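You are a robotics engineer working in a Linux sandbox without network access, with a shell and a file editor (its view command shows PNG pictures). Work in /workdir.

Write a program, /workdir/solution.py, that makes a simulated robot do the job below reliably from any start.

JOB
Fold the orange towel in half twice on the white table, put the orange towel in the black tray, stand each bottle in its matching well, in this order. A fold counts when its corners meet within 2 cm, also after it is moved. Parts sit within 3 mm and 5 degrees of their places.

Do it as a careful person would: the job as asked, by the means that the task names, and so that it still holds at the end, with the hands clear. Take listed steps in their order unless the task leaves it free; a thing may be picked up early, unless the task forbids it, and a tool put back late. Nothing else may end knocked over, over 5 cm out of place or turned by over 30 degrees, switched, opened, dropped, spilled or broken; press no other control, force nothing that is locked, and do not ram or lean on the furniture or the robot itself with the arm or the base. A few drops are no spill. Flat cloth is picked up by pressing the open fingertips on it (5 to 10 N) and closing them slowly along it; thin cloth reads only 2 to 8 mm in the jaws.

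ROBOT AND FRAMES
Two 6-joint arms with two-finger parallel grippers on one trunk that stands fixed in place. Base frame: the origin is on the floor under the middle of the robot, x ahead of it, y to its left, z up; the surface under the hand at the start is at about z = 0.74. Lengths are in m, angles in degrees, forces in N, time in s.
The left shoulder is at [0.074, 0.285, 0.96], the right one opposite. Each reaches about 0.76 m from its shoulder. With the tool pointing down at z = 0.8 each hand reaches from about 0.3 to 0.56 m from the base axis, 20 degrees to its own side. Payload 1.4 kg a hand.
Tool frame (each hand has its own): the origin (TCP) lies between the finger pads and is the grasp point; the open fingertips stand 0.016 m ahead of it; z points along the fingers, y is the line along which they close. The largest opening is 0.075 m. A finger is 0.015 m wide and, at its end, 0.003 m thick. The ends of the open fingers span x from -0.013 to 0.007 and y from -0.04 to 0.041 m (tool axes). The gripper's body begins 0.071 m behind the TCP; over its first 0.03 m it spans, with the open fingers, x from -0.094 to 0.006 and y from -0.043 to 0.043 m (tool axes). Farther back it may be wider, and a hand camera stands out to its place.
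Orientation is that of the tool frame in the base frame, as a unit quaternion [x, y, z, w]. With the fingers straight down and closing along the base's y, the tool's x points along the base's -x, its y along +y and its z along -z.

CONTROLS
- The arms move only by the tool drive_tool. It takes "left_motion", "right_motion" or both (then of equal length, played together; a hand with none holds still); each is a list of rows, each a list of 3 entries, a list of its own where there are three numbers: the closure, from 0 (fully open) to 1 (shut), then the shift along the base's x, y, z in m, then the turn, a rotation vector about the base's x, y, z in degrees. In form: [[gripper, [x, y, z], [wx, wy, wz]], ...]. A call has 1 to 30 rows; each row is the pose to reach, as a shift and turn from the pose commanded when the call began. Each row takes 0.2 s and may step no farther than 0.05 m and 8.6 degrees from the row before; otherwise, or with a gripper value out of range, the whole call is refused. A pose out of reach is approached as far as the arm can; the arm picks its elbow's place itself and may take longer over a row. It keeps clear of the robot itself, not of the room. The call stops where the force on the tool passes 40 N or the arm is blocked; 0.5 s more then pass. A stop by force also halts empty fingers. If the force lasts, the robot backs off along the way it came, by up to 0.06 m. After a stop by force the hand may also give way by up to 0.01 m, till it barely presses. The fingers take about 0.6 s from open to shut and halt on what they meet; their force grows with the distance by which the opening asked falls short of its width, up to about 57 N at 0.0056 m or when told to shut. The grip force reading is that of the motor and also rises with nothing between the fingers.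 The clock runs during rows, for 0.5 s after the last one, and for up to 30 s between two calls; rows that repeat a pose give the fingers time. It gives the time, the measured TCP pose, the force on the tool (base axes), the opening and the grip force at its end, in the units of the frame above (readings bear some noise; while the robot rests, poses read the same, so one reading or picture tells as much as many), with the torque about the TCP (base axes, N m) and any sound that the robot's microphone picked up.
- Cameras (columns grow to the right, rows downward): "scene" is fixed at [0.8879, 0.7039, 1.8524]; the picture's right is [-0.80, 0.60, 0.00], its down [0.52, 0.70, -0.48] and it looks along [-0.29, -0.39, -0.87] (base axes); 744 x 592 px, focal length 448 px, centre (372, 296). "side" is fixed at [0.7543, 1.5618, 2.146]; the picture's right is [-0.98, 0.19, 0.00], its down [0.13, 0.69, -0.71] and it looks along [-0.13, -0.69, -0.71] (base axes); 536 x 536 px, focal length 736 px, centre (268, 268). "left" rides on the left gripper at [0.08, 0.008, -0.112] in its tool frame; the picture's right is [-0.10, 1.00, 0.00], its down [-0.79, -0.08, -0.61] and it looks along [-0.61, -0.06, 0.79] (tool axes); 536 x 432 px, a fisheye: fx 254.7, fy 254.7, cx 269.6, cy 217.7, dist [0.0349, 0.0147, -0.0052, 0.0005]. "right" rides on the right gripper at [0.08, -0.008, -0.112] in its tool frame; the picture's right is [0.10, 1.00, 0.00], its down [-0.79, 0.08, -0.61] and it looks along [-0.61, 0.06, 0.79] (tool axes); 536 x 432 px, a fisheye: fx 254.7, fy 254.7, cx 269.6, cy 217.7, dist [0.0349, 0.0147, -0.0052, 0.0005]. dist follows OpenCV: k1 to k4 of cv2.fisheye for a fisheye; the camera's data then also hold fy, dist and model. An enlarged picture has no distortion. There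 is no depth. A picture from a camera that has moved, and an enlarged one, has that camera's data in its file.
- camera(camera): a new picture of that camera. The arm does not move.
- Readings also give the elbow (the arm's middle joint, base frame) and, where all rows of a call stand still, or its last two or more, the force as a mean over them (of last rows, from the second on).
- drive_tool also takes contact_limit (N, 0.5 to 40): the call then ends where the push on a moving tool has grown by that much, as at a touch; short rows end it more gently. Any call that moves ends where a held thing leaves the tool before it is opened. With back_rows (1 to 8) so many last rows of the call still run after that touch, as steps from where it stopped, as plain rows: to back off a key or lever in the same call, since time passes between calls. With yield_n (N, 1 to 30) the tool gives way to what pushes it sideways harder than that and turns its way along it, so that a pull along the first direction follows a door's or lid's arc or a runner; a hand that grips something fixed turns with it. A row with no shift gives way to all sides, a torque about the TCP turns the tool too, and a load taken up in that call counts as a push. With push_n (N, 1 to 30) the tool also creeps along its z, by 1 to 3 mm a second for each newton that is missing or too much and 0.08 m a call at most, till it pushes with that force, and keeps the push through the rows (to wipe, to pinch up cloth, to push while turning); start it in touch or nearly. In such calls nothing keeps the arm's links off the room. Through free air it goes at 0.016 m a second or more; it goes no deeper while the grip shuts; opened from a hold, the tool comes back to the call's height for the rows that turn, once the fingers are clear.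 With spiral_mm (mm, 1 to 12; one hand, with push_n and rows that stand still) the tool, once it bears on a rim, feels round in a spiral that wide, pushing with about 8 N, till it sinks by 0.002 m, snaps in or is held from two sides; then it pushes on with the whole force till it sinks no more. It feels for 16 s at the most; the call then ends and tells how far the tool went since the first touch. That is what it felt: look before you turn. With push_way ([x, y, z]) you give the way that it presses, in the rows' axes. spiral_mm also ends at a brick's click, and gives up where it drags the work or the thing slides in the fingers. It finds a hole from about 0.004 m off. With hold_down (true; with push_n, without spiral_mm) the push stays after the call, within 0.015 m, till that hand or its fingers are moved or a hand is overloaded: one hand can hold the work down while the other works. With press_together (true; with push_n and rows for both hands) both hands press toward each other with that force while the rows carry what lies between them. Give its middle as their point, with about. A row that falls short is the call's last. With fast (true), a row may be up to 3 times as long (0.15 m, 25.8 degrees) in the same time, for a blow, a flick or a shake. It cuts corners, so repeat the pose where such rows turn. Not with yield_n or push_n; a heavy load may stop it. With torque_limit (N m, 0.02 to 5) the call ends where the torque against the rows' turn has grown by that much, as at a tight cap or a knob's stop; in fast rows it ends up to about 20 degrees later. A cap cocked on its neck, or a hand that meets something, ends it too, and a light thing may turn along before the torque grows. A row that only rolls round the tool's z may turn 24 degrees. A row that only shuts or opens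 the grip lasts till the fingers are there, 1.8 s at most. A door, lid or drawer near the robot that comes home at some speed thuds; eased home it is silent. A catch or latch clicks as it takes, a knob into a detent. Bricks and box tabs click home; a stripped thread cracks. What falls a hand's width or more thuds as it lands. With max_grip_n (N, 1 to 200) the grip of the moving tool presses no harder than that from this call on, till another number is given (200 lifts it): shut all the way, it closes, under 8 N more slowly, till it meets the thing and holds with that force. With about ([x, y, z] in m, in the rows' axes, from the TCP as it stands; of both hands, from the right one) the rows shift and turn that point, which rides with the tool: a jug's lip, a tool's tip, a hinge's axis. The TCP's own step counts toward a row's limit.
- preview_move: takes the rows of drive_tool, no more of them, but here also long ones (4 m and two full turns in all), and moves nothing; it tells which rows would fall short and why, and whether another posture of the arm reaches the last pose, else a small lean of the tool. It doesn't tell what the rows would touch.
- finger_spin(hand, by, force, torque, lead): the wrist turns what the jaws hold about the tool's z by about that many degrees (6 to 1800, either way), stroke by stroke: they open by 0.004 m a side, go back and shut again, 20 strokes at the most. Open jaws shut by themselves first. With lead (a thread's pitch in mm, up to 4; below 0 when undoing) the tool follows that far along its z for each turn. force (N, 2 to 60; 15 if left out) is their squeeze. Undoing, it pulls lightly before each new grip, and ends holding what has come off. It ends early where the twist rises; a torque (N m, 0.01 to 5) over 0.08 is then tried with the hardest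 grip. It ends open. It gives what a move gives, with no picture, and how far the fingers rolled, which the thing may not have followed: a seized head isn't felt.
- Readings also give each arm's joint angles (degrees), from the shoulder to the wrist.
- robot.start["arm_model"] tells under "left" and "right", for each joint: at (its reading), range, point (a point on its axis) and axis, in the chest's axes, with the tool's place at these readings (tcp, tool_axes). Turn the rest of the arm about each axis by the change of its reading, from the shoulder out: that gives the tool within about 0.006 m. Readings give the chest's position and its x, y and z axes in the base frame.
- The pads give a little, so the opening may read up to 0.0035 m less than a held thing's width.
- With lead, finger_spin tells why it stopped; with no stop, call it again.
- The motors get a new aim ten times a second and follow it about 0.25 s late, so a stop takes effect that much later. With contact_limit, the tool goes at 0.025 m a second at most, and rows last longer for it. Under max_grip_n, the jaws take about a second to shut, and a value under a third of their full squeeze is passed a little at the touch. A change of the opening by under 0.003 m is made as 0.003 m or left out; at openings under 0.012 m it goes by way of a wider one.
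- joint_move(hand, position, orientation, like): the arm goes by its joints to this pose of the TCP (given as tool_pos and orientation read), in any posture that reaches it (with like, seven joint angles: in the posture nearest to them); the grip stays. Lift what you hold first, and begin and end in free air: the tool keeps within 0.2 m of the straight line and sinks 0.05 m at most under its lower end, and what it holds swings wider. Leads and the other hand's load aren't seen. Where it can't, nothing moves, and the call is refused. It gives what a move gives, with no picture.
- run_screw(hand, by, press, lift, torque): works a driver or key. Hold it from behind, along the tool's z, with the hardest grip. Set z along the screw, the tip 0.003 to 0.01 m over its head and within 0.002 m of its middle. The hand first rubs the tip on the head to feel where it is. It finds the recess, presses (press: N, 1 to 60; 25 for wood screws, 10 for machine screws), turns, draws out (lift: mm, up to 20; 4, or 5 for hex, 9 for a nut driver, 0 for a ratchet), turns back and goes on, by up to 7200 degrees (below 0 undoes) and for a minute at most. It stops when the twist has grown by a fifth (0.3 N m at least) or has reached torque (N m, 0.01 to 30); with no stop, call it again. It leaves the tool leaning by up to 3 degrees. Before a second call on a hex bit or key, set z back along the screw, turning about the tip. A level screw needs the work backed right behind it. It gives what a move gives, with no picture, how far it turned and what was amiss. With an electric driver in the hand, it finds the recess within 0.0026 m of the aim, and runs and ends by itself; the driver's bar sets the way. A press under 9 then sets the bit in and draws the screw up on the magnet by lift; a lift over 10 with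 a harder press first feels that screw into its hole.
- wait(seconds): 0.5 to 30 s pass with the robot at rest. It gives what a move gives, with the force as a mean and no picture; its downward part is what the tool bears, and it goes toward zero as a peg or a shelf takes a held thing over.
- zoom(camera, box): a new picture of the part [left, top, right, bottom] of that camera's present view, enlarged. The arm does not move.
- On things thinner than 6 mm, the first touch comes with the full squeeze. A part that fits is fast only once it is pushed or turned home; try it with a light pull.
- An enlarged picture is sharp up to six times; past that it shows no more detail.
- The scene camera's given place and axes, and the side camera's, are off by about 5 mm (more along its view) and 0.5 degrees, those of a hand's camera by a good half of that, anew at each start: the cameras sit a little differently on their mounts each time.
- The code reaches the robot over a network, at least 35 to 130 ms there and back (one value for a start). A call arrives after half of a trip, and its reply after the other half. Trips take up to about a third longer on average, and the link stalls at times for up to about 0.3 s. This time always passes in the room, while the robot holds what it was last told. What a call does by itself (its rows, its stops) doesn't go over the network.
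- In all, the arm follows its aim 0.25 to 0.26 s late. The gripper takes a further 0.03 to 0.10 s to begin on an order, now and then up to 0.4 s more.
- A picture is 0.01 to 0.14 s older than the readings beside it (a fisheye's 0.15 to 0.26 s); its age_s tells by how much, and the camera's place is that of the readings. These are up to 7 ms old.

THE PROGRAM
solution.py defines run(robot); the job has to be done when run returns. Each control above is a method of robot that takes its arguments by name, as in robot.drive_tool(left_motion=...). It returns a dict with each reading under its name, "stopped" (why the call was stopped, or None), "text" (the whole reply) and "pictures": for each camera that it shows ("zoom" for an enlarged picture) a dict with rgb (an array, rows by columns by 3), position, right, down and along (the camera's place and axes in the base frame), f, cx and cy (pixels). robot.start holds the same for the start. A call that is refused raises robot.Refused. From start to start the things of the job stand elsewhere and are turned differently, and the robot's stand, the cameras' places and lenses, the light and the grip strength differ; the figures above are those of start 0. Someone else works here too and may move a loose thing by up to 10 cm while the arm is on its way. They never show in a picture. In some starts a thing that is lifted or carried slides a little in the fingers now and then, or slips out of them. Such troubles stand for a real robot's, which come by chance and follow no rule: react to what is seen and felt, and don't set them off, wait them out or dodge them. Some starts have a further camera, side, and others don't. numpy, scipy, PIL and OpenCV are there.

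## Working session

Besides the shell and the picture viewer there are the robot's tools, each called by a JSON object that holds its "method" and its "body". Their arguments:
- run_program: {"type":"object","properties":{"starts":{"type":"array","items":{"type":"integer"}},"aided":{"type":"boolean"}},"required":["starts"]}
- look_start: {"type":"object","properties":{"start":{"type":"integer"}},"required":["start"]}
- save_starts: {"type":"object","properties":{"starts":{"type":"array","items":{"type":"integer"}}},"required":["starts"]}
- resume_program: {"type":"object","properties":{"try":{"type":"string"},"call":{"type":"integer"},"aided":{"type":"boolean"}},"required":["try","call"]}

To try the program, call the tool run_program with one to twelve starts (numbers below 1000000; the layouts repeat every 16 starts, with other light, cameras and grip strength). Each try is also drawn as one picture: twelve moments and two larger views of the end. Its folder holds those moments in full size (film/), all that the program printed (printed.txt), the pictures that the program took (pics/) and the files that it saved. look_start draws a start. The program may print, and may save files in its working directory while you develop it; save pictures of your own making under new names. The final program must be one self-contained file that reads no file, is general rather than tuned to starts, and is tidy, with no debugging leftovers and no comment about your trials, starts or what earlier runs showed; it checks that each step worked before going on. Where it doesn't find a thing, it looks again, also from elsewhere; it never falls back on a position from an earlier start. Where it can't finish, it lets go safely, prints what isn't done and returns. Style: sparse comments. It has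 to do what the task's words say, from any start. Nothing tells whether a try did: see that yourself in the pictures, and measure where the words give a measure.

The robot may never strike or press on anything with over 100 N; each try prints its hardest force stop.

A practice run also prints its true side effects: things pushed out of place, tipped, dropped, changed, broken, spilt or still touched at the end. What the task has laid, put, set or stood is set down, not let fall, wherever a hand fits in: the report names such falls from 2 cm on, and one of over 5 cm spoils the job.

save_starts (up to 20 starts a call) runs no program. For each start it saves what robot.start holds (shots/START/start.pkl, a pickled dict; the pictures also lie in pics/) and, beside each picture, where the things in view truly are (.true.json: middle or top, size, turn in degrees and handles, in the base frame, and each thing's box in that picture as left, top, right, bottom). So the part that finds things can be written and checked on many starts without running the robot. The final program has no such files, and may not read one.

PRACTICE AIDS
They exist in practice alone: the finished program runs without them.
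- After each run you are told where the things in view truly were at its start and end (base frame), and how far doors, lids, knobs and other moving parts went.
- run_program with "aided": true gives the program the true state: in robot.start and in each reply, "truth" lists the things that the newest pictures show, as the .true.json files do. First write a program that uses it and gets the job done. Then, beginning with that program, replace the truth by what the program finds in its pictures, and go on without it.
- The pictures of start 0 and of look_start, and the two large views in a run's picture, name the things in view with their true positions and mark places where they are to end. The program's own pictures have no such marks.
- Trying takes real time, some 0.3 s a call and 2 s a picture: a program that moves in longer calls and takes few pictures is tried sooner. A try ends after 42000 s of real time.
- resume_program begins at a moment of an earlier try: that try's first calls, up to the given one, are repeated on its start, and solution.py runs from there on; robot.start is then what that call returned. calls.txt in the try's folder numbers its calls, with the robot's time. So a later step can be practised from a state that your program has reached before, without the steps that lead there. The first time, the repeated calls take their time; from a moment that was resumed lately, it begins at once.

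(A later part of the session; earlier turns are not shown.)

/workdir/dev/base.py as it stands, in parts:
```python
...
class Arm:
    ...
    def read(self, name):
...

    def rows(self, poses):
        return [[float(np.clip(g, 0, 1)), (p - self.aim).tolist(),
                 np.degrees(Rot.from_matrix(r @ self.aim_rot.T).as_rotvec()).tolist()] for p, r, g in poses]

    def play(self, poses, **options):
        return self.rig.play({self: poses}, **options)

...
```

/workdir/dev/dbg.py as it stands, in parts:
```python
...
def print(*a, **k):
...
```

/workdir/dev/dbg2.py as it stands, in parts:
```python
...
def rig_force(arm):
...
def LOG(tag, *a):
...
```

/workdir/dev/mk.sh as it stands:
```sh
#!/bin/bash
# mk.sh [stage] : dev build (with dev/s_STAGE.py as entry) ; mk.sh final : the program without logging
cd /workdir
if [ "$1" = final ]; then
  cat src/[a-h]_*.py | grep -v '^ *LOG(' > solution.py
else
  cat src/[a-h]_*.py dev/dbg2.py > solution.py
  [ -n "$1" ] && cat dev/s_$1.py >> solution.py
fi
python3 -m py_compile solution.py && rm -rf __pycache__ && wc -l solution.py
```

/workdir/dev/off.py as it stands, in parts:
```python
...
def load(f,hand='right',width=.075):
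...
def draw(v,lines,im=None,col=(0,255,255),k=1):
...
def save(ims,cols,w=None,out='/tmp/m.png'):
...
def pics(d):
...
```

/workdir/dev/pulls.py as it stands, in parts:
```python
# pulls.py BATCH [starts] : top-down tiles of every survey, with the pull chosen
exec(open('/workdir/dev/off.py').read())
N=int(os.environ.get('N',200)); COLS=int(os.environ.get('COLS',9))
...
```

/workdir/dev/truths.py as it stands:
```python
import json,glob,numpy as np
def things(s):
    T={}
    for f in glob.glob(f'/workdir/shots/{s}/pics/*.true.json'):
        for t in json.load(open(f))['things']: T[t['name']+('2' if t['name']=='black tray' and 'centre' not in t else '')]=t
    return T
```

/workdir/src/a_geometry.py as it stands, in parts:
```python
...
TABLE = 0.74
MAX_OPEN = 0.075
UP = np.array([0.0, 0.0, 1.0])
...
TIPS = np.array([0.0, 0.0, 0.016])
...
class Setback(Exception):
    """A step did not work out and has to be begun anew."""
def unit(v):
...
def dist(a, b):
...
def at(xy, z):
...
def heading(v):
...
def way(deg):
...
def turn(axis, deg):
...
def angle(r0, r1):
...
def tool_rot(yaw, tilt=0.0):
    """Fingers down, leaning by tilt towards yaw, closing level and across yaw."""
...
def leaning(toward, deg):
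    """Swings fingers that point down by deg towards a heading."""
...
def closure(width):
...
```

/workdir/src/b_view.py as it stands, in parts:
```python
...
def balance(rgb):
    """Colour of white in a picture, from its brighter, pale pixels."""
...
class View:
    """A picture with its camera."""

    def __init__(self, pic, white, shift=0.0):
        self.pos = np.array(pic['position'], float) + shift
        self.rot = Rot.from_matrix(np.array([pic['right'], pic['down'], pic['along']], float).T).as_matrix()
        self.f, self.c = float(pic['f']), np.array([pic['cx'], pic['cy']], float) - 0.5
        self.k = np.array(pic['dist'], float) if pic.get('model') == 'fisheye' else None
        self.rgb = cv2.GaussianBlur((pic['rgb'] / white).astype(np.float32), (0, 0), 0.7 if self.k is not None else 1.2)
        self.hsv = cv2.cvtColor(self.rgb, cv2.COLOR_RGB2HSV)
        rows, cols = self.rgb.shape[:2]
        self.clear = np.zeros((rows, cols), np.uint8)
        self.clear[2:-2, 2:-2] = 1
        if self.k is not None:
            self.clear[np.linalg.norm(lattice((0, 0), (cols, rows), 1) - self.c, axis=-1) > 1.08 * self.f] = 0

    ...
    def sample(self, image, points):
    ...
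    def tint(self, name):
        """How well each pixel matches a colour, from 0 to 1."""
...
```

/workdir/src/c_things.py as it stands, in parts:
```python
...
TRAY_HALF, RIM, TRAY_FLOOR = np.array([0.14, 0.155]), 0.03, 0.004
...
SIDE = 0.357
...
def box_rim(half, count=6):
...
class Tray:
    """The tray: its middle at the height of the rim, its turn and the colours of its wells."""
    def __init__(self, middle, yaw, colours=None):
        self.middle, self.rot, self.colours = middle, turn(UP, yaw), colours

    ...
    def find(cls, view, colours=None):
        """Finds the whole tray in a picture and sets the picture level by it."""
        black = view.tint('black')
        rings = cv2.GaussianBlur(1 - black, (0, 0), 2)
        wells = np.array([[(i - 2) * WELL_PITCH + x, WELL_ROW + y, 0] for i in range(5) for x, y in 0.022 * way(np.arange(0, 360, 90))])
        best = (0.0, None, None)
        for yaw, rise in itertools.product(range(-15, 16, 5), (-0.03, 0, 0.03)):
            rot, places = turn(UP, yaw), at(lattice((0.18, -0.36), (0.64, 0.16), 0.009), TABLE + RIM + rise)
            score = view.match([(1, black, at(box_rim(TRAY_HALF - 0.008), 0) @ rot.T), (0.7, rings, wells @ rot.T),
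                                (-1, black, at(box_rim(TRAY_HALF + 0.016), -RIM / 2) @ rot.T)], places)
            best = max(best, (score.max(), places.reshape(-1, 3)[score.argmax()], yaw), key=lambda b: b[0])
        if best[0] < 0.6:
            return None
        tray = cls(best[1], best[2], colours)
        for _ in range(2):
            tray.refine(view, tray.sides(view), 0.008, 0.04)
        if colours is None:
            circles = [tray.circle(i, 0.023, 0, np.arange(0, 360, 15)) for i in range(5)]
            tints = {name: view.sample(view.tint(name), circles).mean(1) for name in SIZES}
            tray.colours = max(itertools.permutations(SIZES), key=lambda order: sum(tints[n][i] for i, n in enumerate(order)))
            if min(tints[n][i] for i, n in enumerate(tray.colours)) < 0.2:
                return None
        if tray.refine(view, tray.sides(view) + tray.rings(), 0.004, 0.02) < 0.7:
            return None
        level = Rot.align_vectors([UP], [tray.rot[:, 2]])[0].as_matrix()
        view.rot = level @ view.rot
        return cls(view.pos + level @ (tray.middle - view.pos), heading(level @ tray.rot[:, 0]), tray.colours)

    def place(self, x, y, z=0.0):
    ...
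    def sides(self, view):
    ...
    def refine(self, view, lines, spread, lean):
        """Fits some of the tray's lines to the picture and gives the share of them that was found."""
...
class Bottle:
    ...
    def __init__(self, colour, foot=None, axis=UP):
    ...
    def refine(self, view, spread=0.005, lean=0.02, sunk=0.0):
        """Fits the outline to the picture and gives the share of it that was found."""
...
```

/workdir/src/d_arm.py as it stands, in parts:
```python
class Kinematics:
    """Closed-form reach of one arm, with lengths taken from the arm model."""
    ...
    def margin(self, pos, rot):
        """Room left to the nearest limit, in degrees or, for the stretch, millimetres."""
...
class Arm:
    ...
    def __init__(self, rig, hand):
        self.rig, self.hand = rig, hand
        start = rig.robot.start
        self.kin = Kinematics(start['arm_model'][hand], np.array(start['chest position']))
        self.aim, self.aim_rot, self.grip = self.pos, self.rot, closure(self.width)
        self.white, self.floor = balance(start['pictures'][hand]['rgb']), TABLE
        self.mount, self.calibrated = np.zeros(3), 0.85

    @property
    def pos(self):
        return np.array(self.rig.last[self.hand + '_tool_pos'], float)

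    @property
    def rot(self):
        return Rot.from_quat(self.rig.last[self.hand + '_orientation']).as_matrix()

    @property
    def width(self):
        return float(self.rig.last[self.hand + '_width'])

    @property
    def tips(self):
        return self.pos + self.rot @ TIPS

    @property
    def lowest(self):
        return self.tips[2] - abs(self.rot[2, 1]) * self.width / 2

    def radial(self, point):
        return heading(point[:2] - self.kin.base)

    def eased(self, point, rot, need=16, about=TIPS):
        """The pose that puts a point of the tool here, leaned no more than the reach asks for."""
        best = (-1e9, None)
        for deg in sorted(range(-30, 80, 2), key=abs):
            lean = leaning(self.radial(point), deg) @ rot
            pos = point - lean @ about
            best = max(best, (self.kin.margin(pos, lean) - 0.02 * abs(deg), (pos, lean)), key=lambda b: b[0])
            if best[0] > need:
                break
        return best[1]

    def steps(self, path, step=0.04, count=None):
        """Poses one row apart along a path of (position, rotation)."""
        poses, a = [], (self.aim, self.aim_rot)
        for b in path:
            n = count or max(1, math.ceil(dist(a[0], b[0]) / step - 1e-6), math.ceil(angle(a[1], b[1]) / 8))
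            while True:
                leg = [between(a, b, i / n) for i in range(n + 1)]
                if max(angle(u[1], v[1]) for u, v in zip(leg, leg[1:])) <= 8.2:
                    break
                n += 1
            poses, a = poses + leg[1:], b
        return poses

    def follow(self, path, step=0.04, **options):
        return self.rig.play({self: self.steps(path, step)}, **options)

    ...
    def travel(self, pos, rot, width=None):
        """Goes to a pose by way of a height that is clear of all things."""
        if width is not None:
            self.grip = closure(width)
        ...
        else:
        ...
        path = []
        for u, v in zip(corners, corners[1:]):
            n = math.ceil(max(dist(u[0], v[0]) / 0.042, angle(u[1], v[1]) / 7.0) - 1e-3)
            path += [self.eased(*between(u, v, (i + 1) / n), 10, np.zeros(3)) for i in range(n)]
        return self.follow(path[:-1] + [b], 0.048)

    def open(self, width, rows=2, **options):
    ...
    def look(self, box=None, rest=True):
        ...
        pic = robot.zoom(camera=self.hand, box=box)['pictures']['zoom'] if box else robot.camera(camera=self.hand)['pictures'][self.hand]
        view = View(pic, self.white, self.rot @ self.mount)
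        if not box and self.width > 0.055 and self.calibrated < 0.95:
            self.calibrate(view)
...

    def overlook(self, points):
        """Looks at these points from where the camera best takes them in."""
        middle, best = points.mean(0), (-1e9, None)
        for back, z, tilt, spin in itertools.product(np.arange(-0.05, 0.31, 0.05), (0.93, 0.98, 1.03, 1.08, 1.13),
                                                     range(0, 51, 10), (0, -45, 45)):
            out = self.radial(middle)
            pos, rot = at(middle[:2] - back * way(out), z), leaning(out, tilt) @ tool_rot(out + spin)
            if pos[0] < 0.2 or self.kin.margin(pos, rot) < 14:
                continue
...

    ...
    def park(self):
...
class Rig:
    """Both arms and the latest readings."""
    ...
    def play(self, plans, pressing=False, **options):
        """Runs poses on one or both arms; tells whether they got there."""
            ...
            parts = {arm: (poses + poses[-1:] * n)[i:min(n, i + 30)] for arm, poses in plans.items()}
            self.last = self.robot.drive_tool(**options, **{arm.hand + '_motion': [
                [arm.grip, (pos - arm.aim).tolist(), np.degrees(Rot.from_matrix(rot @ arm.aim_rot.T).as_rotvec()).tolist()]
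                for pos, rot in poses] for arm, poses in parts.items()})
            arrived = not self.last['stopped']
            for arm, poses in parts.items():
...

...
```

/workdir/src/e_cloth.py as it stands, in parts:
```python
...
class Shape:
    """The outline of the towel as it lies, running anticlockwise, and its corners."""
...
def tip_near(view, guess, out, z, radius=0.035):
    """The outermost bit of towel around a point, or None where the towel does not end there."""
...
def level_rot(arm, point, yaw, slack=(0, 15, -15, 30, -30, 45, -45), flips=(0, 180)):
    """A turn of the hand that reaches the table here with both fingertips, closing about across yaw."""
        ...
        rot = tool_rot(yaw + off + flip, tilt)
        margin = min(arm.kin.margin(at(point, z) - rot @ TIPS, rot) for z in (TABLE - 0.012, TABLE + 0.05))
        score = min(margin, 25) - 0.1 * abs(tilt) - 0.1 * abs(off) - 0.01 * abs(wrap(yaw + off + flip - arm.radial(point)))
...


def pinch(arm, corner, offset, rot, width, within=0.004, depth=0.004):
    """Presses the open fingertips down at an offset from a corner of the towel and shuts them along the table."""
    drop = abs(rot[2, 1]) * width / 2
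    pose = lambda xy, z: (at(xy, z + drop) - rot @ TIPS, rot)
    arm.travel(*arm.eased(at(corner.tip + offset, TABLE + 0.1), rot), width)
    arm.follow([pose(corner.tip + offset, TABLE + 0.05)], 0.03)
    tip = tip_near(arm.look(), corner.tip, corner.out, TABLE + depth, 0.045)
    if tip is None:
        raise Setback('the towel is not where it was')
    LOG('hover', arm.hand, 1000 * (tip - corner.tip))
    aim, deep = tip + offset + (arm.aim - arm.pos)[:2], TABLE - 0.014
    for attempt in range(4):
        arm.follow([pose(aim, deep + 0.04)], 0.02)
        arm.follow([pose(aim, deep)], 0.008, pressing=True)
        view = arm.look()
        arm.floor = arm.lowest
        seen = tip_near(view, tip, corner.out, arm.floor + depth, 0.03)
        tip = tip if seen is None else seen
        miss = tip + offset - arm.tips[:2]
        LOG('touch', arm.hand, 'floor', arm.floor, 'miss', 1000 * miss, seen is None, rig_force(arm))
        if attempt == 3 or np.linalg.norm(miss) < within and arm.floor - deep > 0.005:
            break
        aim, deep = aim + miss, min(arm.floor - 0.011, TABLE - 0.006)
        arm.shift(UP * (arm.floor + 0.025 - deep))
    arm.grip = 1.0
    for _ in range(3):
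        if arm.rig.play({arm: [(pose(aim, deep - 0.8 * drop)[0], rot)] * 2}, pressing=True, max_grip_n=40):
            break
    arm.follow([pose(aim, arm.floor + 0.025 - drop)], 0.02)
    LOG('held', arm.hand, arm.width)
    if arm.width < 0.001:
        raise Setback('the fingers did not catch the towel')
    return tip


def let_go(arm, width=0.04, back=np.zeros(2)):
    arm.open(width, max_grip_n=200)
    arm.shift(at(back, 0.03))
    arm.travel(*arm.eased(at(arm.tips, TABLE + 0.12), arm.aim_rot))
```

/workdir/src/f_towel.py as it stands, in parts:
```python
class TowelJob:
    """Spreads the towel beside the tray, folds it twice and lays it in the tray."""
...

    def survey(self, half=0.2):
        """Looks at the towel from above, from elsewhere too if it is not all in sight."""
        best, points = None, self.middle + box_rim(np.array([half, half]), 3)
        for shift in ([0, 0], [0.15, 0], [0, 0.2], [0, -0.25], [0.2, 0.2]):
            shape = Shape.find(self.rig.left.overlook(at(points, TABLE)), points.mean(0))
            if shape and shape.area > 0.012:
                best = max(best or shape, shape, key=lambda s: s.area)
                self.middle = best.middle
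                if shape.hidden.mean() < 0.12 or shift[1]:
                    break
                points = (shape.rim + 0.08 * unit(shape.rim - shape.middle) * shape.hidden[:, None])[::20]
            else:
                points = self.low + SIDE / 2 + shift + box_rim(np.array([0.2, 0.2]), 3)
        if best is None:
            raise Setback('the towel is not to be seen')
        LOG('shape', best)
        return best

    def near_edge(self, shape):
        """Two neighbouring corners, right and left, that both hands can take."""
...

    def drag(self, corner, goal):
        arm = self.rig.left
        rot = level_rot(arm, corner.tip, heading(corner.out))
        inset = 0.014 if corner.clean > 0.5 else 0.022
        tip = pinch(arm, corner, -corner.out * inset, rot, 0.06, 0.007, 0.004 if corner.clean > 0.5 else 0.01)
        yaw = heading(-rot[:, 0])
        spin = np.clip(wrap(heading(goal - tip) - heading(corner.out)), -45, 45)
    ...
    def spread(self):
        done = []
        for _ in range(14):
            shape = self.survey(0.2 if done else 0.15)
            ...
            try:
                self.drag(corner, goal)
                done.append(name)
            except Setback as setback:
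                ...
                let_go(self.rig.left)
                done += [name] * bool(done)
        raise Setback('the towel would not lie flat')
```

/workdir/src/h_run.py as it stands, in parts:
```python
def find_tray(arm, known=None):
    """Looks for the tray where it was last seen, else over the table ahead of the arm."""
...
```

```bash
cd /workdir && cat > /tmp/t.py <<'E'
exec(open('/workdir/dev/off.py').read())
ims=[]
orig=Tray.refine
def ref(self,view,lines,*a):
    ims.append(draw(v,lines,k=1)[:260,50:450])
    r=orig(self,view,lines,*a); print('   refine',r,self.middle,round(heading(self.rot[:,0]),1),self.colours); return r
Tray.refine=ref
for a,n in (('028:4',1),('027:7',1),('027:11',1)):
    v=load(pics(a)[n]); print(a,v.pos); last=None
    t=Tray.find(v)
save(ims,3)
E
python3 /tmp/t.py
```

```text
028:4 [ 0.1236 -0.2741  1.0847]
   refine 0.7386363636363636 [ 0.4524 -0.1701  0.7899] 1.5 None
   refine 0.7272727272727273 [ 0.4548 -0.1705  0.7872] 1.6 None
   refine 0.42073170731707316 [ 0.4548 -0.1705  0.7872] 1.6 ('green', 'yellow', 'blue', 'red', 'white')
027:7 [ 0.2458 -0.2865  1.1392]
   refine 1.0 [ 0.3776 -0.075   0.7664] -0.3 None
   refine 1.0 [ 0.3774 -0.0751  0.766 ] -0.2 None
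027:11 [ 0.3441 -0.287   1.1358]
   refine 1.0 [ 0.4795 -0.0772  0.7467] 0.2 None
   refine 1.0 [ 0.478  -0.0806  0.7489] 0.2 None
```

```bash
cd /workdir && python3 - <<'E'
s=open('src/c_things.py').read()
s=s.replace("""        for _ in range(2):
            tray.refine(view, tray.sides(view), 0.008, 0.04)""","""        for spread in (0.02, 0.015, 0.008):
            tray.refine(view, tray.sides(view), spread, 0.04)""")
open('src/c_things.py','w').write(s)
E
cat > /tmp/t2.py <<'E'
exec(open('/workdir/dev/off.py').read())
exec(open('/workdir/dev/truths.py').read())
ims=[]
for a,ns in (('028:0',[1]),('028:1',[1]),('028:3',[1]),('028:4',[1]),('028:6',[1,2,3]),('028:12',[1,2,3,4,5,6]),('027:1',[3]),('027:7',[3]),('027:11',[3])):
  T=np.array(things(int(a.split(':')[1]))['black tray']['centre'])
  for n in ns:
    v=load(pics(a)[n]); r0=v.rot.copy(); t0=time.time()
    t=Tray.find(v)
    print(a,n,t and ((1000*(t.middle-at(T,.77))).round(0),round(heading(t.rot[:,0]),1),np.degrees(Rot.from_matrix(v.rot@r0.T).as_rotvec()).round(1)))
E
python3 /tmp/t2.py
```

```text
028:0 1 (array([  6., -14.,  -4.]), -4.4, array([-0.5, -0.3, -0. ]))
028:1 1 (array([ 0.,  9., -5.]), 1.3, array([-1.7,  0.6,  0. ]))
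028:3 1 (array([ 4., 16., -4.]), 3.7, array([1.3, 0.4, 0. ]))
028:4 1 (array([11.,  7., -9.]), 2.3, array([ 1.4, -0.3, -0. ]))
028:6 1 (array([ 6.,  3., -6.]), -0.4, array([-2. ,  2.1, -0. ]))
028:6 2 (array([3., 8., 2.]), -0.6, array([-2.3,  1.7,  0. ]))
028:6 3 (array([ 5., -2., -9.]), -0.9, array([-2. ,  2.5,  0. ]))
028:12 1 (array([ 6., -3., -8.]), 0.5, array([-0.3, -3.3,  0. ]))
028:12 2 (array([ 8., -3., -5.]), 0.8, array([ 0.3, -3.3,  0. ]))
028:12 3 (array([  7.,  -8., -10.]), 0.5, array([-1.1, -3.4,  0. ]))
028:12 4 (array([ 9., -7., -5.]), 0.5, array([-0.2, -3.4, -0. ]))
028:12 5 (array([10., -0., -6.]), 0.6, array([-0.9, -4.2, -0. ]))
028:12 6 (array([ 7., -7., -8.]), 0.6, array([-0.4, -3.4, -0. ]))
027:1 3 (array([-2.,  5., -4.]), 0.9, array([-1.9,  0.9, -0. ]))
027:7 3 (array([-5.,  3.,  0.]), 0.0, array([-1.6,  0.7,  0. ]))
027:11 3 (array([-2.,  4.,  1.]), -0.1, array([0.5, 0.8, 0. ]))
```

```bash
cd /workdir && cat > /tmp/t.py <<'E'
exec(open('/workdir/dev/off.py').read())
s=pickle.load(open('/workdir/shots/0/start.pkl','rb'))
k=Kinematics(s['arm_model']['left'],np.array(s['chest position']))
print(k.base)
for tilt in (0,5,10,15,20,25,30):
    out=[]
    for x in (.2,.25,.3,.35,.4,.45,.5,.55):
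        zs=[z for z in np.arange(.9,1.3,.01) if k.margin(np.array([x,.3,z]),tool_rot(0,tilt))>8]
        if zs:
            c=np.array([x,.3,zs[-1]])+tool_rot(0,tilt)@[.08,0,-.112]; h=c[2]-.74
            out.append(f'x{x}:z{zs[-1]:.2f} {c[0]+h*np.tan(np.radians(tilt-9)):.2f}-{c[0]+h*np.tan(np.radians(tilt+31)):.2f}')
    print(tilt,' | '.join(out))
E
python3 /tmp/t.py
```

```text
[0.0598 0.3   ]
0 x0.2:z0.98 0.06-0.33 | x0.25:z0.99 0.11-0.39 | x0.3:z1.00 0.16-0.44 | x0.35:z0.99 0.21-0.49 | x0.4:z0.97 0.27-0.53 | x0.45:z0.94 0.32-0.56
5 x0.2:z0.99 0.09-0.37 | x0.25:z1.01 0.13-0.43 | x0.3:z1.01 0.18-0.48 | x0.35:z1.01 0.23-0.53 | x0.4:z1.00 0.29-0.58 | x0.45:z0.97 0.34-0.60 | x0.5:z0.93 0.39-0.62
10 x0.2:z1.00 0.11-0.41 | x0.25:z1.02 0.16-0.48 | x0.3:z1.03 0.21-0.54 | x0.35:z1.03 0.26-0.59 | x0.4:z1.02 0.31-0.63 | x0.45:z1.00 0.36-0.66 | x0.5:z0.97 0.41-0.69 | x0.55:z0.90 0.46-0.67
15 x0.2:z1.02 0.13-0.47 | x0.25:z1.04 0.18-0.54 | x0.3:z1.05 0.24-0.61 | x0.35:z1.06 0.29-0.67 | x0.4:z1.05 0.34-0.71 | x0.45:z1.03 0.38-0.73 | x0.5:z1.00 0.43-0.75 | x0.55:z0.95 0.48-0.75
20 x0.2:z1.03 0.16-0.54 | x0.25:z1.06 0.21-0.63 | x0.3:z1.07 0.27-0.69 | x0.35:z1.08 0.32-0.75 | x0.4:z1.08 0.37-0.80 | x0.45:z1.06 0.41-0.83 | x0.5:z1.03 0.46-0.84 | x0.55:z0.99 0.50-0.84
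25 x0.2:z1.05 0.19-0.64 | x0.25:z1.08 0.25-0.73 | x0.3:z1.10 0.30-0.81 | x0.35:z1.10 0.35-0.86 | x0.4:z1.10 0.40-0.91 | x0.45:z1.09 0.45-0.95 | x0.5:z1.07 0.49-0.97 | x0.55:z1.02 0.53-0.95
30 x0.2:z1.07 0.22-0.77 | x0.25:z1.10 0.28-0.88 | x0.3:z1.12 0.34-0.96 | x0.35:z1.13 0.40-1.03 | x0.4:z1.13 0.45-1.08 | x0.45:z1.12 0.49-1.11 | x0.5:z1.10 0.53-1.13 | x0.55:z1.05 0.57-1.09
```

```bash
cd /workdir && cat > dev/s_level.py <<'E'


def stage(robot):
    rig = Rig(robot)
    rig.left.park()
    tray = find_tray(rig.right)
    for arm in (rig.right, rig.left):
        out = arm.radial(tray.middle)
        for spin, back, z, tilt, side in ((0, .12, 1.03, 15, 0), (0, .17, 1.0, 30, 0), (80, 0.0, 1.02, 12, 0), (-80, 0.0, 1.02, 12, 0), (80, 0.15, 1.05, 30, 0), (-80, 0.15, 1.05, 30, 0)):
            xy = tray.middle[:2] - back * way(out) - (0.07 * way(out + spin) if spin else 0)
            pos, rot = arm.eased(at(xy, z), leaning(out, tilt) @ tool_rot(out + spin))
            arm.travel(pos, rot, MAX_OPEN)
            view = arm.look(); r0 = view.rot.copy()
            t = Tray.find(view, tray.colours)
            e = np.degrees(Rot.from_matrix(view.rot @ r0.T).as_rotvec())
            LOG('level', arm.hand, spin, tilt, t and ((1000 * t.middle).round(), round(heading(t.rot[:, 0]), 1), 'world', e.round(1), 'arm', (e @ turn(UP, arm.radial(pos))).round(1)), np.array(rig.last[arm.hand + '_joint angles']).round())
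        arm.park()
E
dev/mk.sh level
```

```text
925 solution.py
```

{"method": "run_program", "body": {"starts": [6,12,3]}}

```text
start 6: the program ran to its end; ended at 75 s after 42 calls; force stops 0; side effects: none; picture: runs/029_start6/film.png
truly, at the start (base frame, m): orange towel middle [0.469, 0.289, 0.76], its own corners [[0.447, 0.352, 0.743], [0.341, 0.279, 0.743], [0.599, 0.153, 0.746], [0.488, 0.399, 0.746]], 35% lying open; white table top [0.6, 0.065, 0.74], turned -90.0 degrees; black tray top [0.42, -0.158, 0.744], turned -90.0 degrees; glaze bottle middle [0.252, -0.382, 0.795], turned -143.0 degrees; polish bottle middle [0.349, -0.343, 0.795], turned -166.0 degrees; sealant bottle middle [0.665, -0.273, 0.79], turned 138.0 degrees; compound bottle middle [0.419, -0.407, 0.79], turned -111.0 degrees; wax bottle middle [0.562, -0.37, 0.785], turned 127.0 degrees; black tray middle [0.42, -0.125, 0.755], turned -90.0 degrees; timing belt middle [0.48, -0.785, 0.751], turned 0.0 degrees; brown kit box lid flap middle [0.435, -0.891, 0.741], turned to 0.0 degrees (shut 90.0, open 0.0)
truly, at the end (base frame, m): orange towel middle [0.469, 0.289, 0.76], its own corners [[0.447, 0.352, 0.743], [0.341, 0.279, 0.743], [0.599, 0.153, 0.746], [0.488, 0.399, 0.746]], 35% lying open; white table top [0.6, 0.065, 0.74], turned -90.0 degrees; black tray top [0.42, -0.158, 0.744], turned -90.0 degrees; glaze bottle middle [0.252, -0.382, 0.795], turned -143.0 degrees; polish bottle middle [0.349, -0.343, 0.795], turned -166.0 degrees; sealant bottle middle [0.665, -0.273, 0.79], turned 138.0 degrees; compound bottle middle [0.419, -0.407, 0.79], turned -111.0 degrees; wax bottle middle [0.562, -0.37, 0.785], turned 127.0 degrees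; black tray middle [0.42, -0.125, 0.755], turned -90.0 degrees
truly, parts that move: brown kit box lid flap turns from 90 (shut) to 0 (open) degrees: 0 at the start, 0 to 0 on the way, 0 at the end

start 12: the program ran to its end; ended at 77 s after 42 calls; force stops 0; side effects: none; picture: runs/029_start12/film.png
truly, at the start (base frame, m): orange towel middle [0.568, 0.34, 0.758], its own corners [[0.517, 0.393, 0.743], [0.452, 0.284, 0.743], [0.734, 0.286, 0.746], [0.581, 0.444, 0.743]], 36% lying open; white table top [0.65, 0.115, 0.74], turned -90.0 degrees; black tray top [0.47, -0.108, 0.744], turned -90.0 degrees; glaze bottle middle [0.397, -0.325, 0.795], turned 175.0 degrees; polish bottle middle [0.549, -0.28, 0.795], turned -102.0 degrees; sealant bottle middle [0.729, -0.203, 0.79], turned 67.0 degrees; compound bottle middle [0.321, -0.295, 0.79], turned -160.0 degrees; wax bottle middle [0.527, -0.355, 0.785], turned 179.0 degrees; black tray middle [0.47, -0.075, 0.755], turned -90.0 degrees; timing belt middle [0.53, -0.735, 0.751], turned 0.0 degrees; brown kit box lid flap middle [0.485, -0.841, 0.741], turned to 0.0 degrees (shut 90.0, open 0.0); brown kit box left lid wing middle [0.374, -0.943, 0.741], turned to 0.0 degrees (shut 90.0, open 0.0)
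truly, at the end (base frame, m): orange towel middle [0.568, 0.34, 0.758], its own corners [[0.517, 0.393, 0.743], [0.452, 0.284, 0.743], [0.734, 0.286, 0.746], [0.581, 0.444, 0.743]], 36% lying open; white table top [0.65, 0.115, 0.74], turned -90.0 degrees; black tray top [0.47, -0.108, 0.744], turned -90.0 degrees; glaze bottle middle [0.397, -0.325, 0.795], turned 175.0 degrees; polish bottle middle [0.549, -0.28, 0.795], turned -102.0 degrees; sealant bottle middle [0.729, -0.203, 0.79], turned 67.0 degrees; compound bottle middle [0.321, -0.295, 0.79], turned -160.0 degrees; wax bottle middle [0.527, -0.355, 0.785], turned 179.0 degrees
truly, parts that move: brown kit box lid flap turns from 90 (shut) to 0 (open) degrees: 0 at the start, 0 to 0 on the way, 0 at the end; brown kit box left lid wing turns from 90 (shut) to 0 (open) degrees: 0 at the start, 0 to 0 on the way, 0 at the end

start 3: the program ran to its end; ended at 77 s after 42 calls; force stops 0; side effects: none; picture: runs/029_start3/film.png
truly, at the start (base frame, m): orange towel middle [0.486, 0.254, 0.76], its own corners [[0.396, 0.308, 0.743], [0.38, 0.19, 0.743], [0.67, 0.215, 0.745], [0.472, 0.356, 0.745]], 33% lying open; white table top [0.6, 0.065, 0.74], turned -90.0 degrees; black tray top [0.42, -0.158, 0.744], turned -90.0 degrees; glaze bottle middle [0.506, -0.456, 0.795], turned -60.0 degrees; polish bottle middle [0.4, -0.483, 0.795], turned 138.0 degrees; sealant bottle middle [0.682, -0.286, 0.79], turned 160.0 degrees; compound bottle middle [0.368, -0.352, 0.79], turned 158.0 degrees; wax bottle middle [0.59, -0.333, 0.785], turned 37.0 degrees; black tray middle [0.42, -0.125, 0.755], turned -90.0 degrees; timing belt middle [0.48, -0.785, 0.751], turned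 0.0 degrees; brown kit box lid flap middle [0.435, -0.891, 0.741], turned to 0.0 degrees (shut 90.0, open 0.0)
truly, at the end (base frame, m): orange towel middle [0.486, 0.254, 0.76], its own corners [[0.396, 0.308, 0.743], [0.38, 0.19, 0.743], [0.67, 0.215, 0.745], [0.472, 0.356, 0.745]], 33% lying open; white table top [0.6, 0.065, 0.74], turned -90.0 degrees; black tray top [0.42, -0.158, 0.744], turned -90.0 degrees; glaze bottle middle [0.506, -0.456, 0.795], turned -60.0 degrees; polish bottle middle [0.4, -0.483, 0.795], turned 138.0 degrees; sealant bottle middle [0.682, -0.286, 0.79], turned 160.0 degrees; compound bottle middle [0.368, -0.352, 0.79], turned 158.0 degrees; wax bottle middle [0.59, -0.333, 0.785], turned 37.0 degrees; black tray middle [0.42, -0.125, 0.755], turned -90.0 degrees
truly, parts that move: brown kit box lid flap turns from 90 (shut) to 0 (open) degrees: 0 at the start, 0 to 0 on the way, 0 at the end
```

```bash
cd /workdir && for d in runs/029_*; do echo $d; cut -c1-200 $d/log.txt; done
```

```text
runs/029_start12
[4 p1] mount right [-2.1 -1.2  0. ] 1.0000
[4 p1] tray [ 0.4804 -0.0782  0.7647] 0.7389 (green yellow blue red white)
[7 p2] level right 0 15 ([480. -89. 766.] 0.3000 world [-1.4 -3.7  0. ] arm [-3.  -2.6  0. ]) [28.  9.  0. 80. 70. 90.  0.]
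[10 p3] level right 0 30 ([476. -82. 764.] 0.3000 world [-0.8 -3.2 -0. ] arm [-2.2 -2.4 -0. ]) [ 28. -12.   0. 110.  52.  90.   0.]
[13 p4] level right 80 12 ([472. -91. 754.] -0.6000 world [-1.5 -2.2 -0. ] arm [-2.1 -1.6 -0. ]) [ 25.  24.   0.  66.  68.  90. -83.]
[16 p5] level right -80 12 ([481. -90. 771.] 0.4000 world [-1.5 -3.1  0. ] arm [-3.  -1.7  0. ]) [31. 25.  0. 65. 68. 89. 83.]
[19 p6] level right 80 30 ([479. -87. 750.] 0.0000 world [-1.3 -3.3 -0. ] arm [-2.1 -2.9 -0. ]) [ 22. -15.   0. 105.  61.  87. -85.]
[22 p7] level right -80 30 ([478. -87. 762.] 0.5000 world [-0.7 -2.4  0. ] arm [-2.1 -1.4  0. ]) [ 34. -15.   0. 105.  61.  93.  85.]
[26 p8] mount left [-4.2  0.5  0. ] 0.9667
[26 p8] level left 0 15 ([456. -93. 770.] -1.9000 world [ 3.1  5.7 -0. ] arm [-1.5  6.3 -0. ]) [42. 27.  0. 57. 70. 90.  0.]
[29 p9] level left 0 30 ([457. -94. 774.] -1.5000 world [2.7 5.7 0. ] arm [-1.8  6.1  0. ]) [42.  8.  0. 91. 52. 90.  0.]
[32 p10] level left 80 12 ([458. -89. 782.] -1.6000 world [ 3.2  4.5 -0. ] arm [-1.3  5.3 -0. ]) [44. 38.  0. 49. 60. 89. 83.]
[35 p11] level left -80 12 None [ 40.  38.   0.  50.  60.  91. -82.]
[38 p12] level left 80 30 ([451. -95. 778.] -1.7000 world [ 2.8  5.2 -0. ] arm [-2.4  5.4 -0. ]) [46.  4.  0. 88. 58. 92. 84.]
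[41 p13] level left -80 30 ([450. -92. 787.] -1.8000 world [2.5 6.  0. ] arm [-1.1  6.4  0. ]) [ 38.   4.   0.  88.  58.  88. -84.]
[42 p13] end 76.9000
runs/029_start3
[4 p1] mount right [ 1.7 -1.8  0. ] 0.9000
[4 p1] tray [ 0.4243 -0.1123  0.7656] 3.6427 (green yellow blue red white)
[7 p2] level right 0 15 ([ 422. -122.  763.] 3.7000 world [ 0.2  0.4 -0. ] arm [ 0.4  0.2 -0. ]) [27. -4.  0. 93. 72. 90. -0.]
[10 p3] mount right [ 2.2 -1.7  0. ] 0.9333
[10 p3] level right 0 30 ([ 423. -115.  765.] 3.7000 world [1.2 0.4 0. ] arm [ 1.3 -0.2  0. ]) [ 27. -27.   0. 120.  57.  90.   0.]
[13 p4] level right 80 12 ([ 420. -123.  766.] 4.0000 world [ 0.8 -0.  -0. ] arm [ 0.8 -0.3 -0. ]) [ 24.  13.   0.  80.  69.  90. -84.]
[16 p5] level right -80 12 ([ 425. -128.  764.] 4.1000 world [0.4 0.5 0. ] arm [0.6 0.2 0. ]) [31. 14.  0. 79. 70. 90. 83.]
[19 p6] level right 80 30 ([ 418. -119.  759.] 3.6000 world [ 0.4 -0.  -0. ] arm [ 0.4 -0.1 -0. ]) [ 18. -29.   0. 113.  66.  85. -88.]
[22 p7] level right -80 30 ([ 423. -121.  760.] 3.6000 world [ 1.   0.7 -0. ] arm [ 1.2 -0.2 -0. ]) [ 36. -29.   0. 113.  66.  94.  87.]
[26 p8] mount left [-0.7352 -0.9239  0.    ] 0.9000
[26 p8] level left 0 15 ([ 422. -133.  767.] 3.0000 world [ 3.6  1.5 -0. ] arm [ 1.3  3.7 -0. ]) [48. 22.  0. 64. 69. 90.  0.]
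[29 p9] level left 0 30 ([ 424. -132.  769.] 3.2000 world [3.7 1.3 0. ] arm [1.5 3.6 0. ]) [49.  4.  0. 94. 52. 90.  0.]
[32 p10] level left 80 12 ([ 420. -129.  778.] 3.0000 world [3.9 0.5 0. ] arm [1.8 3.6 0. ]) [51. 39.  0. 45. 68. 89. 82.]
[35 p11] level left -80 12 None [ 46.  40.   0.  44.  68.  91. -83.]
[38 p12] level left 80 30 ([ 425. -126.  779.] 3.1000 world [ 3.6  0.6 -0. ] arm [ 1.3  3.4 -0. ]) [53.  1.  0. 91. 59. 92. 84.]
[41 p13] level left -80 30 ([ 421. -129.  771.] 3.1000 world [3.6 1.7 0. ] arm [1.8 3.5 0. ]) [ 44.   0.   0.  92.  58.  88. -84.]
[42 p13] end 77.0000
runs/029_start6
[4 p1] tray [ 0.4252 -0.1216  0.7641] -0.3847 (green yellow blue red white)
[7 p2] level right 0 15 ([ 427. -129.  760.] -0.3000 world [-2.5  1.9 -0. ] arm [-1.4  2.8 -0. ]) [26. -4.  0. 94. 71. 90.  0.]
[10 p3] level right 0 30 ([ 425. -122.  766.] -0.4000 world [-1.7  2.2  0. ] arm [-0.6  2.8  0. ]) [ 27. -27.   0. 120.  58.  90.   0.]
[13 p4] level right 80 12 ([ 417. -117.  769.] -0.3000 world [-0.9  2.3  0. ] arm [-0.3  2.5  0. ]) [ 23.  12.   0.  81.  68.  90. -83.]
[16 p5] level right -80 12 ([ 419. -129.  768.] -0.3000 world [-1.9  2.1  0. ] arm [-0.3  2.8  0. ]) [30. 13.  0. 80. 70. 90. 83.]
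[19 p6] level right 80 30 ([ 420. -125.  764.] -0.5000 world [-1.8  2.1 -0. ] arm [-1.4  2.4 -0. ]) [ 17. -30.   0. 114.  66.  86. -88.]
[22 p7] level right -80 30 ([ 420. -132.  768.] -0.5000 world [-2.5  2.2 -0. ] arm [-0.4  3.3 -0. ]) [ 35. -30.   0. 113.  67.  94.  88.]
[26 p8] level left 0 15 ([ 418. -138.  762.] -2.1000 world [ 1.1  2.  -0. ] arm [-0.8  2.2 -0. ]) [49. 25.  0. 59. 70. 90.  1.]
[29 p9] level left 0 30 ([ 418. -142.  766.] -1.7000 world [0.7 2.1 0. ] arm [-1.1  1.9  0. ]) [50.  6.  0. 93. 51. 90.  1.]
[32 p10] level left 80 12 ([ 424. -136.  769.] -1.8000 world [ 0.8  0.7 -0. ] arm [-0.1  1.  -0. ]) [51. 39.  0. 47. 64. 89. 83.]
[35 p11] level left -80 12 ([ 418. -138.  769.] -2.1000 world [0.8 1.7 0. ] arm [-0.6  1.8  0. ]) [ 47.  40.   0.  46.  65.  91. -82.]
[38 p12] level left 80 30 ([ 413. -141.  765.] -1.9000 world [ 0.6  1.8 -0. ] arm [-1.3  1.4 -0. ]) [54.  2.  0. 90. 58. 92. 84.]
[41 p13] level left -80 30 ([ 411. -140.  770.] -1.8000 world [ 1.   2.4 -0. ] arm [-0.7  2.5 -0. ]) [ 44.   2.   0.  89.  59.  88. -84.]
[42 p13] end 75.5000
```

```bash
cd /workdir && python3 - <<'E'
import re
s=open('src/b_view.py').read()
s=s.replace("def __init__(self, pic, white, shift=0.0):","def __init__(self, pic, white):").replace("np.array(pic['position'], float) + shift","np.array(pic['position'], float)")
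open('src/b_view.py','w').write(s)

s=open('src/c_things.py').read()
s=s.replace('''"""Finds the whole tray in a picture and sets the picture level by it."""''','''"""Finds the whole tray in a picture; its lean tells how far the camera is out of true."""''')
s=s.replace('''        level = Rot.align_vectors([UP], [tray.rot[:, 2]])[0].as_matrix()
        view.rot = level @ view.rot
        return cls(view.pos + level @ (tray.middle - view.pos), heading(level @ tray.rot[:, 0]), tray.colours)
''','''        tray.lean = np.cross(tray.rot[:, 2], UP)
        level = cv2.Rodrigues(tray.lean)[0]
        tray.middle, tray.rot = view.pos + level @ (tray.middle - view.pos), level @ tray.rot
        return tray
''')
s=s.replace("self.middle, self.rot, self.colours = middle, turn(UP, yaw), colours","self.middle, self.rot, self.colours, self.lean = middle, turn(UP, yaw), colours, np.zeros(3)")
open('src/c_things.py','w').write(s)

s=open('src/d_arm.py').read()
s=s.replace('''        self.aim, self.aim_rot, self.grip = self.pos, self.rot, closure(self.width)
        self.white, self.floor = balance(start['pictures'][hand]['rgb']), TABLE
        self.mount, self.calibrated = np.zeros(3), 0.85

    @property
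    def pos(self):
        return np.array(self.rig.last[self.hand + '_tool_pos'], float)

    @property
    def rot(self):
        return Rot.from_quat(self.rig.last[self.hand + '_orientation']).as_matrix()
''','''        self.white, self.floor = balance(start['pictures'][hand]['rgb']), TABLE
        self.bias, self.mount, self.calibrated = np.zeros(3), np.zeros(3), 0.85
        self.aim, self.aim_rot, self.grip = self.pos, self.rot, closure(self.width)

    def true(self, pos, rot, sign=1):
        """A pose as read with the joints' offsets taken out or, with sign -1, the other way round."""
        wrist = pos + rot @ self.kin.centre - rot[:, 2] * self.kin.wrist
        fix = cv2.Rodrigues(sign * turn(UP, self.radial(wrist)) @ self.bias)[0]
        return wrist + fix @ (pos - wrist), fix @ rot

    def correct(self, lean):
        aim = self.true(self.aim, self.aim_rot, -1)
        self.bias = self.bias + lean @ turn(UP, self.radial(self.pos))
        self.aim, self.aim_rot = self.true(*aim)

    def margin(self, pos, rot):
        return self.kin.margin(*self.true(pos, rot, -1))

    @property
    def read(self):
        last = self.rig.last
        return np.array(last[self.hand + '_tool_pos'], float), Rot.from_quat(last[self.hand + '_orientation']).as_matrix()

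    @property
    def pos(self):
        return self.true(*self.read)[0]

    @property
    def rot(self):
        return self.true(*self.read)[1]
''')
s=s.replace("self.kin.margin(pos, lean)","self.margin(pos, lean)").replace("self.kin.margin(pos, rot) < 14","self.margin(pos, rot) < 12")
s=s.replace("math.ceil(angle(a[1], b[1]) / 8))","math.ceil(angle(a[1], b[1]) / 7.4))").replace("<= 8.2:","<= 7.5:")
s=s.replace("max(dist(u[0], v[0]) / 0.042, angle(u[1], v[1]) / 7.0)","max(dist(u[0], v[0]) / 0.04, angle(u[1], v[1]) / 6.5)").replace("[b], 0.048)","[b], 0.044)")
s=s.replace('''        view = View(pic, self.white, self.rot @ self.mount)
''','''        view, (pos, rot) = View(pic, self.white), self.read
        view.pos, view.rot = self.pos + self.rot @ ((view.pos - pos) @ rot + self.mount), self.rot @ rot.T @ view.rot
''')
s=s.replace('''            self.last = self.robot.drive_tool(**options, **{arm.hand + '_motion': [
                [arm.grip, (pos - arm.aim).tolist(), np.degrees(Rot.from_matrix(rot @ arm.aim_rot.T).as_rotvec()).tolist()]
                for pos, rot in poses] for arm, poses in parts.items()})
''','''            self.last = self.robot.drive_tool(**options, **{arm.hand + '_motion': arm.rows(poses) for arm, poses in parts.items()})
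''')
s=s.replace('''    def follow(self, path''','''    def rows(self, poses):
        origin, turned = self.true(self.aim, self.aim_rot, -1)
        return [[self.grip, (pos - origin).tolist(), Rot.from_matrix(rot @ turned.T).as_rotvec(degrees=True).tolist()]
                for pos, rot in (self.true(*pose, -1) for pose in poses)]

    def follow(self, path''')
s=s.replace('''itertools.product(np.arange(-0.05, 0.31, 0.05), (0.93, 0.98, 1.03, 1.08, 1.13),
                                                     range(0, 51, 10), (0, -45, 45)):''','''itertools.product(np.arange(-0.06, 0.31, 0.03), np.arange(0.93, 1.14, 0.025),
                                                     range(0, 46, 5), (0, -30, 30)):''')
open('src/d_arm.py','w').write(s)

s=open('src/e_cloth.py').read()
s=s.replace("arm.kin.margin","arm.margin")
a=s.index("def pinch("); b=s.index("def let_go")
s=s[:a]+'''def pinch(arm, corner, offset, rot, width, within=0.004, depth=0.004):
    """Presses the open fingertips down at an offset from a corner of the towel and shuts them along the table.

    The corner is measured anew close by, unless it is too ragged for that (within is None).
    """
    drop = abs(rot[2, 1]) * width / 2
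    pose = lambda xy, z: (at(xy, z + drop) - rot @ TIPS, rot)
    arm.travel(*arm.eased(at(corner.tip + offset, TABLE + 0.1), rot), width)
    arm.follow([pose(corner.tip + offset, TABLE + 0.05)], 0.03)
    view = arm.look()
    tip = tip_near(view, corner.tip, corner.out, TABLE + depth, 0.045) if within else corner.tip
    if tip is None or view.sample(view.tint('orange'), at(tip - corner.out * np.array([[0.02], [0.04], [0.06]]), TABLE)).max() < 0.5:
        raise Setback('the towel is not where it was')
    LOG('hover', arm.hand, 1000 * (tip - corner.tip))
    aim, deep = tip + offset + (arm.aim - arm.pos)[:2], TABLE - 0.014
    for attempt in range(4):
        arm.follow([pose(aim, deep + 0.04)], 0.02)
        arm.follow([pose(aim, deep)], 0.008, pressing=True)
        view = arm.look() if within else None
        arm.floor = arm.lowest
        seen = tip_near(view, tip, corner.out, arm.floor + depth, 0.03) if within else None
        tip = tip if seen is None else seen
        miss = tip + offset - arm.tips[:2]
        LOG('touch', arm.hand, 'floor', arm.floor, 'miss', 1000 * miss, seen is None, rig_force(arm))
        if attempt == 3 or np.linalg.norm(miss) < (within or 1) and arm.floor - deep > 0.005:
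            break
        aim, deep = aim + miss, min(arm.floor - 0.011, TABLE - 0.006)
        arm.shift(UP * (arm.floor + 0.025 - deep))
    arm.grip = 1.0
    for _ in range(3):
        if arm.rig.play({arm: [(pose(aim, deep - 0.8 * drop)[0], rot)] * 2}, pressing=True, max_grip_n=40):
            break
    arm.follow([pose(aim, arm.floor + 0.025 - drop)], 0.02)
    LOG('held', arm.hand, arm.width)
    if arm.width < 0.001:
        raise Setback('the fingers did not catch the towel')
    return tip


'''+s[b:]
open('src/e_cloth.py','w').write(s)

s=open('src/f_towel.py').read()
a=s.index("    def survey("); b=s.index("    def near_edge")
s=s[:a]+'''    def survey(self, half=0.2):
        """Looks at the towel from above; again if it was seen only in part or at a slant, or not at all."""
        shape, points = None, self.middle + box_rim(np.array([half, half]), 3)
        for shift in ([0, 0], [0.15, 0], [0, 0.2], [0, -0.25], [0.2, 0.2]):
            view, first = self.rig.left.overlook(at(points, TABLE)), shape is None
            shape = Shape.find(view, points.mean(0)) or shape
            if shape is None:
                points = self.low + SIDE / 2 + shift + box_rim(np.array([0.2, 0.2]), 3)
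            elif first and (shape.hidden.mean() > 0.08 or shape.area < 0.065 and dist(view.pos[:2], shape.middle) > 0.16):
                points = (shape.rim + unit(shape.rim - shape.middle) * (0.06 * shape.hidden[:, None] + 0.01))[::15]
            else:
                break
        if shape is None:
            raise Setback('the towel is not to be seen')
        self.middle = shape.middle
        LOG('shape', shape)
        return shape

'''+s[b:]
s=s.replace('''    def drag(self, corner, goal):
        arm = self.rig.left
        rot = level_rot(arm, corner.tip, heading(corner.out))
        inset = 0.014 if corner.clean > 0.5 else 0.022
        tip = pinch(arm, corner, -corner.out * inset, rot, 0.06, 0.007, 0.004 if corner.clean > 0.5 else 0.01)
''','''    def drag(self, corner, goal, misses):
        arm = self.rig.left
        rot = level_rot(arm, corner.tip, heading(corner.out))
        inset, within = (0.015, 0.006) if corner.clean > 0.6 and not misses else (0.03 + 0.01 * min(misses, 3), None)
        tip = pinch(arm, corner, -corner.out * inset, rot, 0.06 if within else 0.07, within)
''')
s=s.replace('''        done = []
        for _ in range(14):''','''        done, misses = [], 0
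        for _ in range(14):''').replace('''                self.drag(corner, goal)
                done.append(name)''','''                self.drag(corner, goal, misses)
                done, misses = done + [name], 0''').replace("done += [name] * bool(done)","misses += 1")
open('src/f_towel.py','w').write(s)
E
cat > src/h_run.py <<'E'
def find_tray(arm, known=None, gain=0.0):
    """Looks for the tray where it was last seen, else all over the table, and trues the arm by it."""
    middle = known.middle[:2] if known else np.array([0.4, -0.1])
    for shift in ([0, 0], [0, 0.06], [0.08, 0], [-0.08, 0], [0, -0.1], [0.1, 0.1], [-0.08, 0.1]):
        view = arm.overlook(at(middle + shift + box_rim(TRAY_HALF + (0 if known else 0.03), 3), TABLE + RIM / 2))
        tray = Tray.find(view, known and known.colours)
        if tray:
            arm.correct(gain * tray.lean)
            LOG('tray', arm.hand, tray.middle, heading(tray.rot[:, 0]), np.degrees(tray.lean), np.degrees(arm.bias))
            return tray
    raise Setback('the tray is not to be seen')


def run(robot):
    rig = Rig(robot)
    rig.left.park()
    tray = find_tray(rig.right, find_tray(rig.right, None, 1.0), 0.6)
    rig.right.park()
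    beside = find_tray(rig.left, find_tray(rig.left, tray, 1.0), 0.6)
    job = TowelJob(rig, beside)
    job.spread()
E
dev/mk.sh
```

```text
939 solution.py
```

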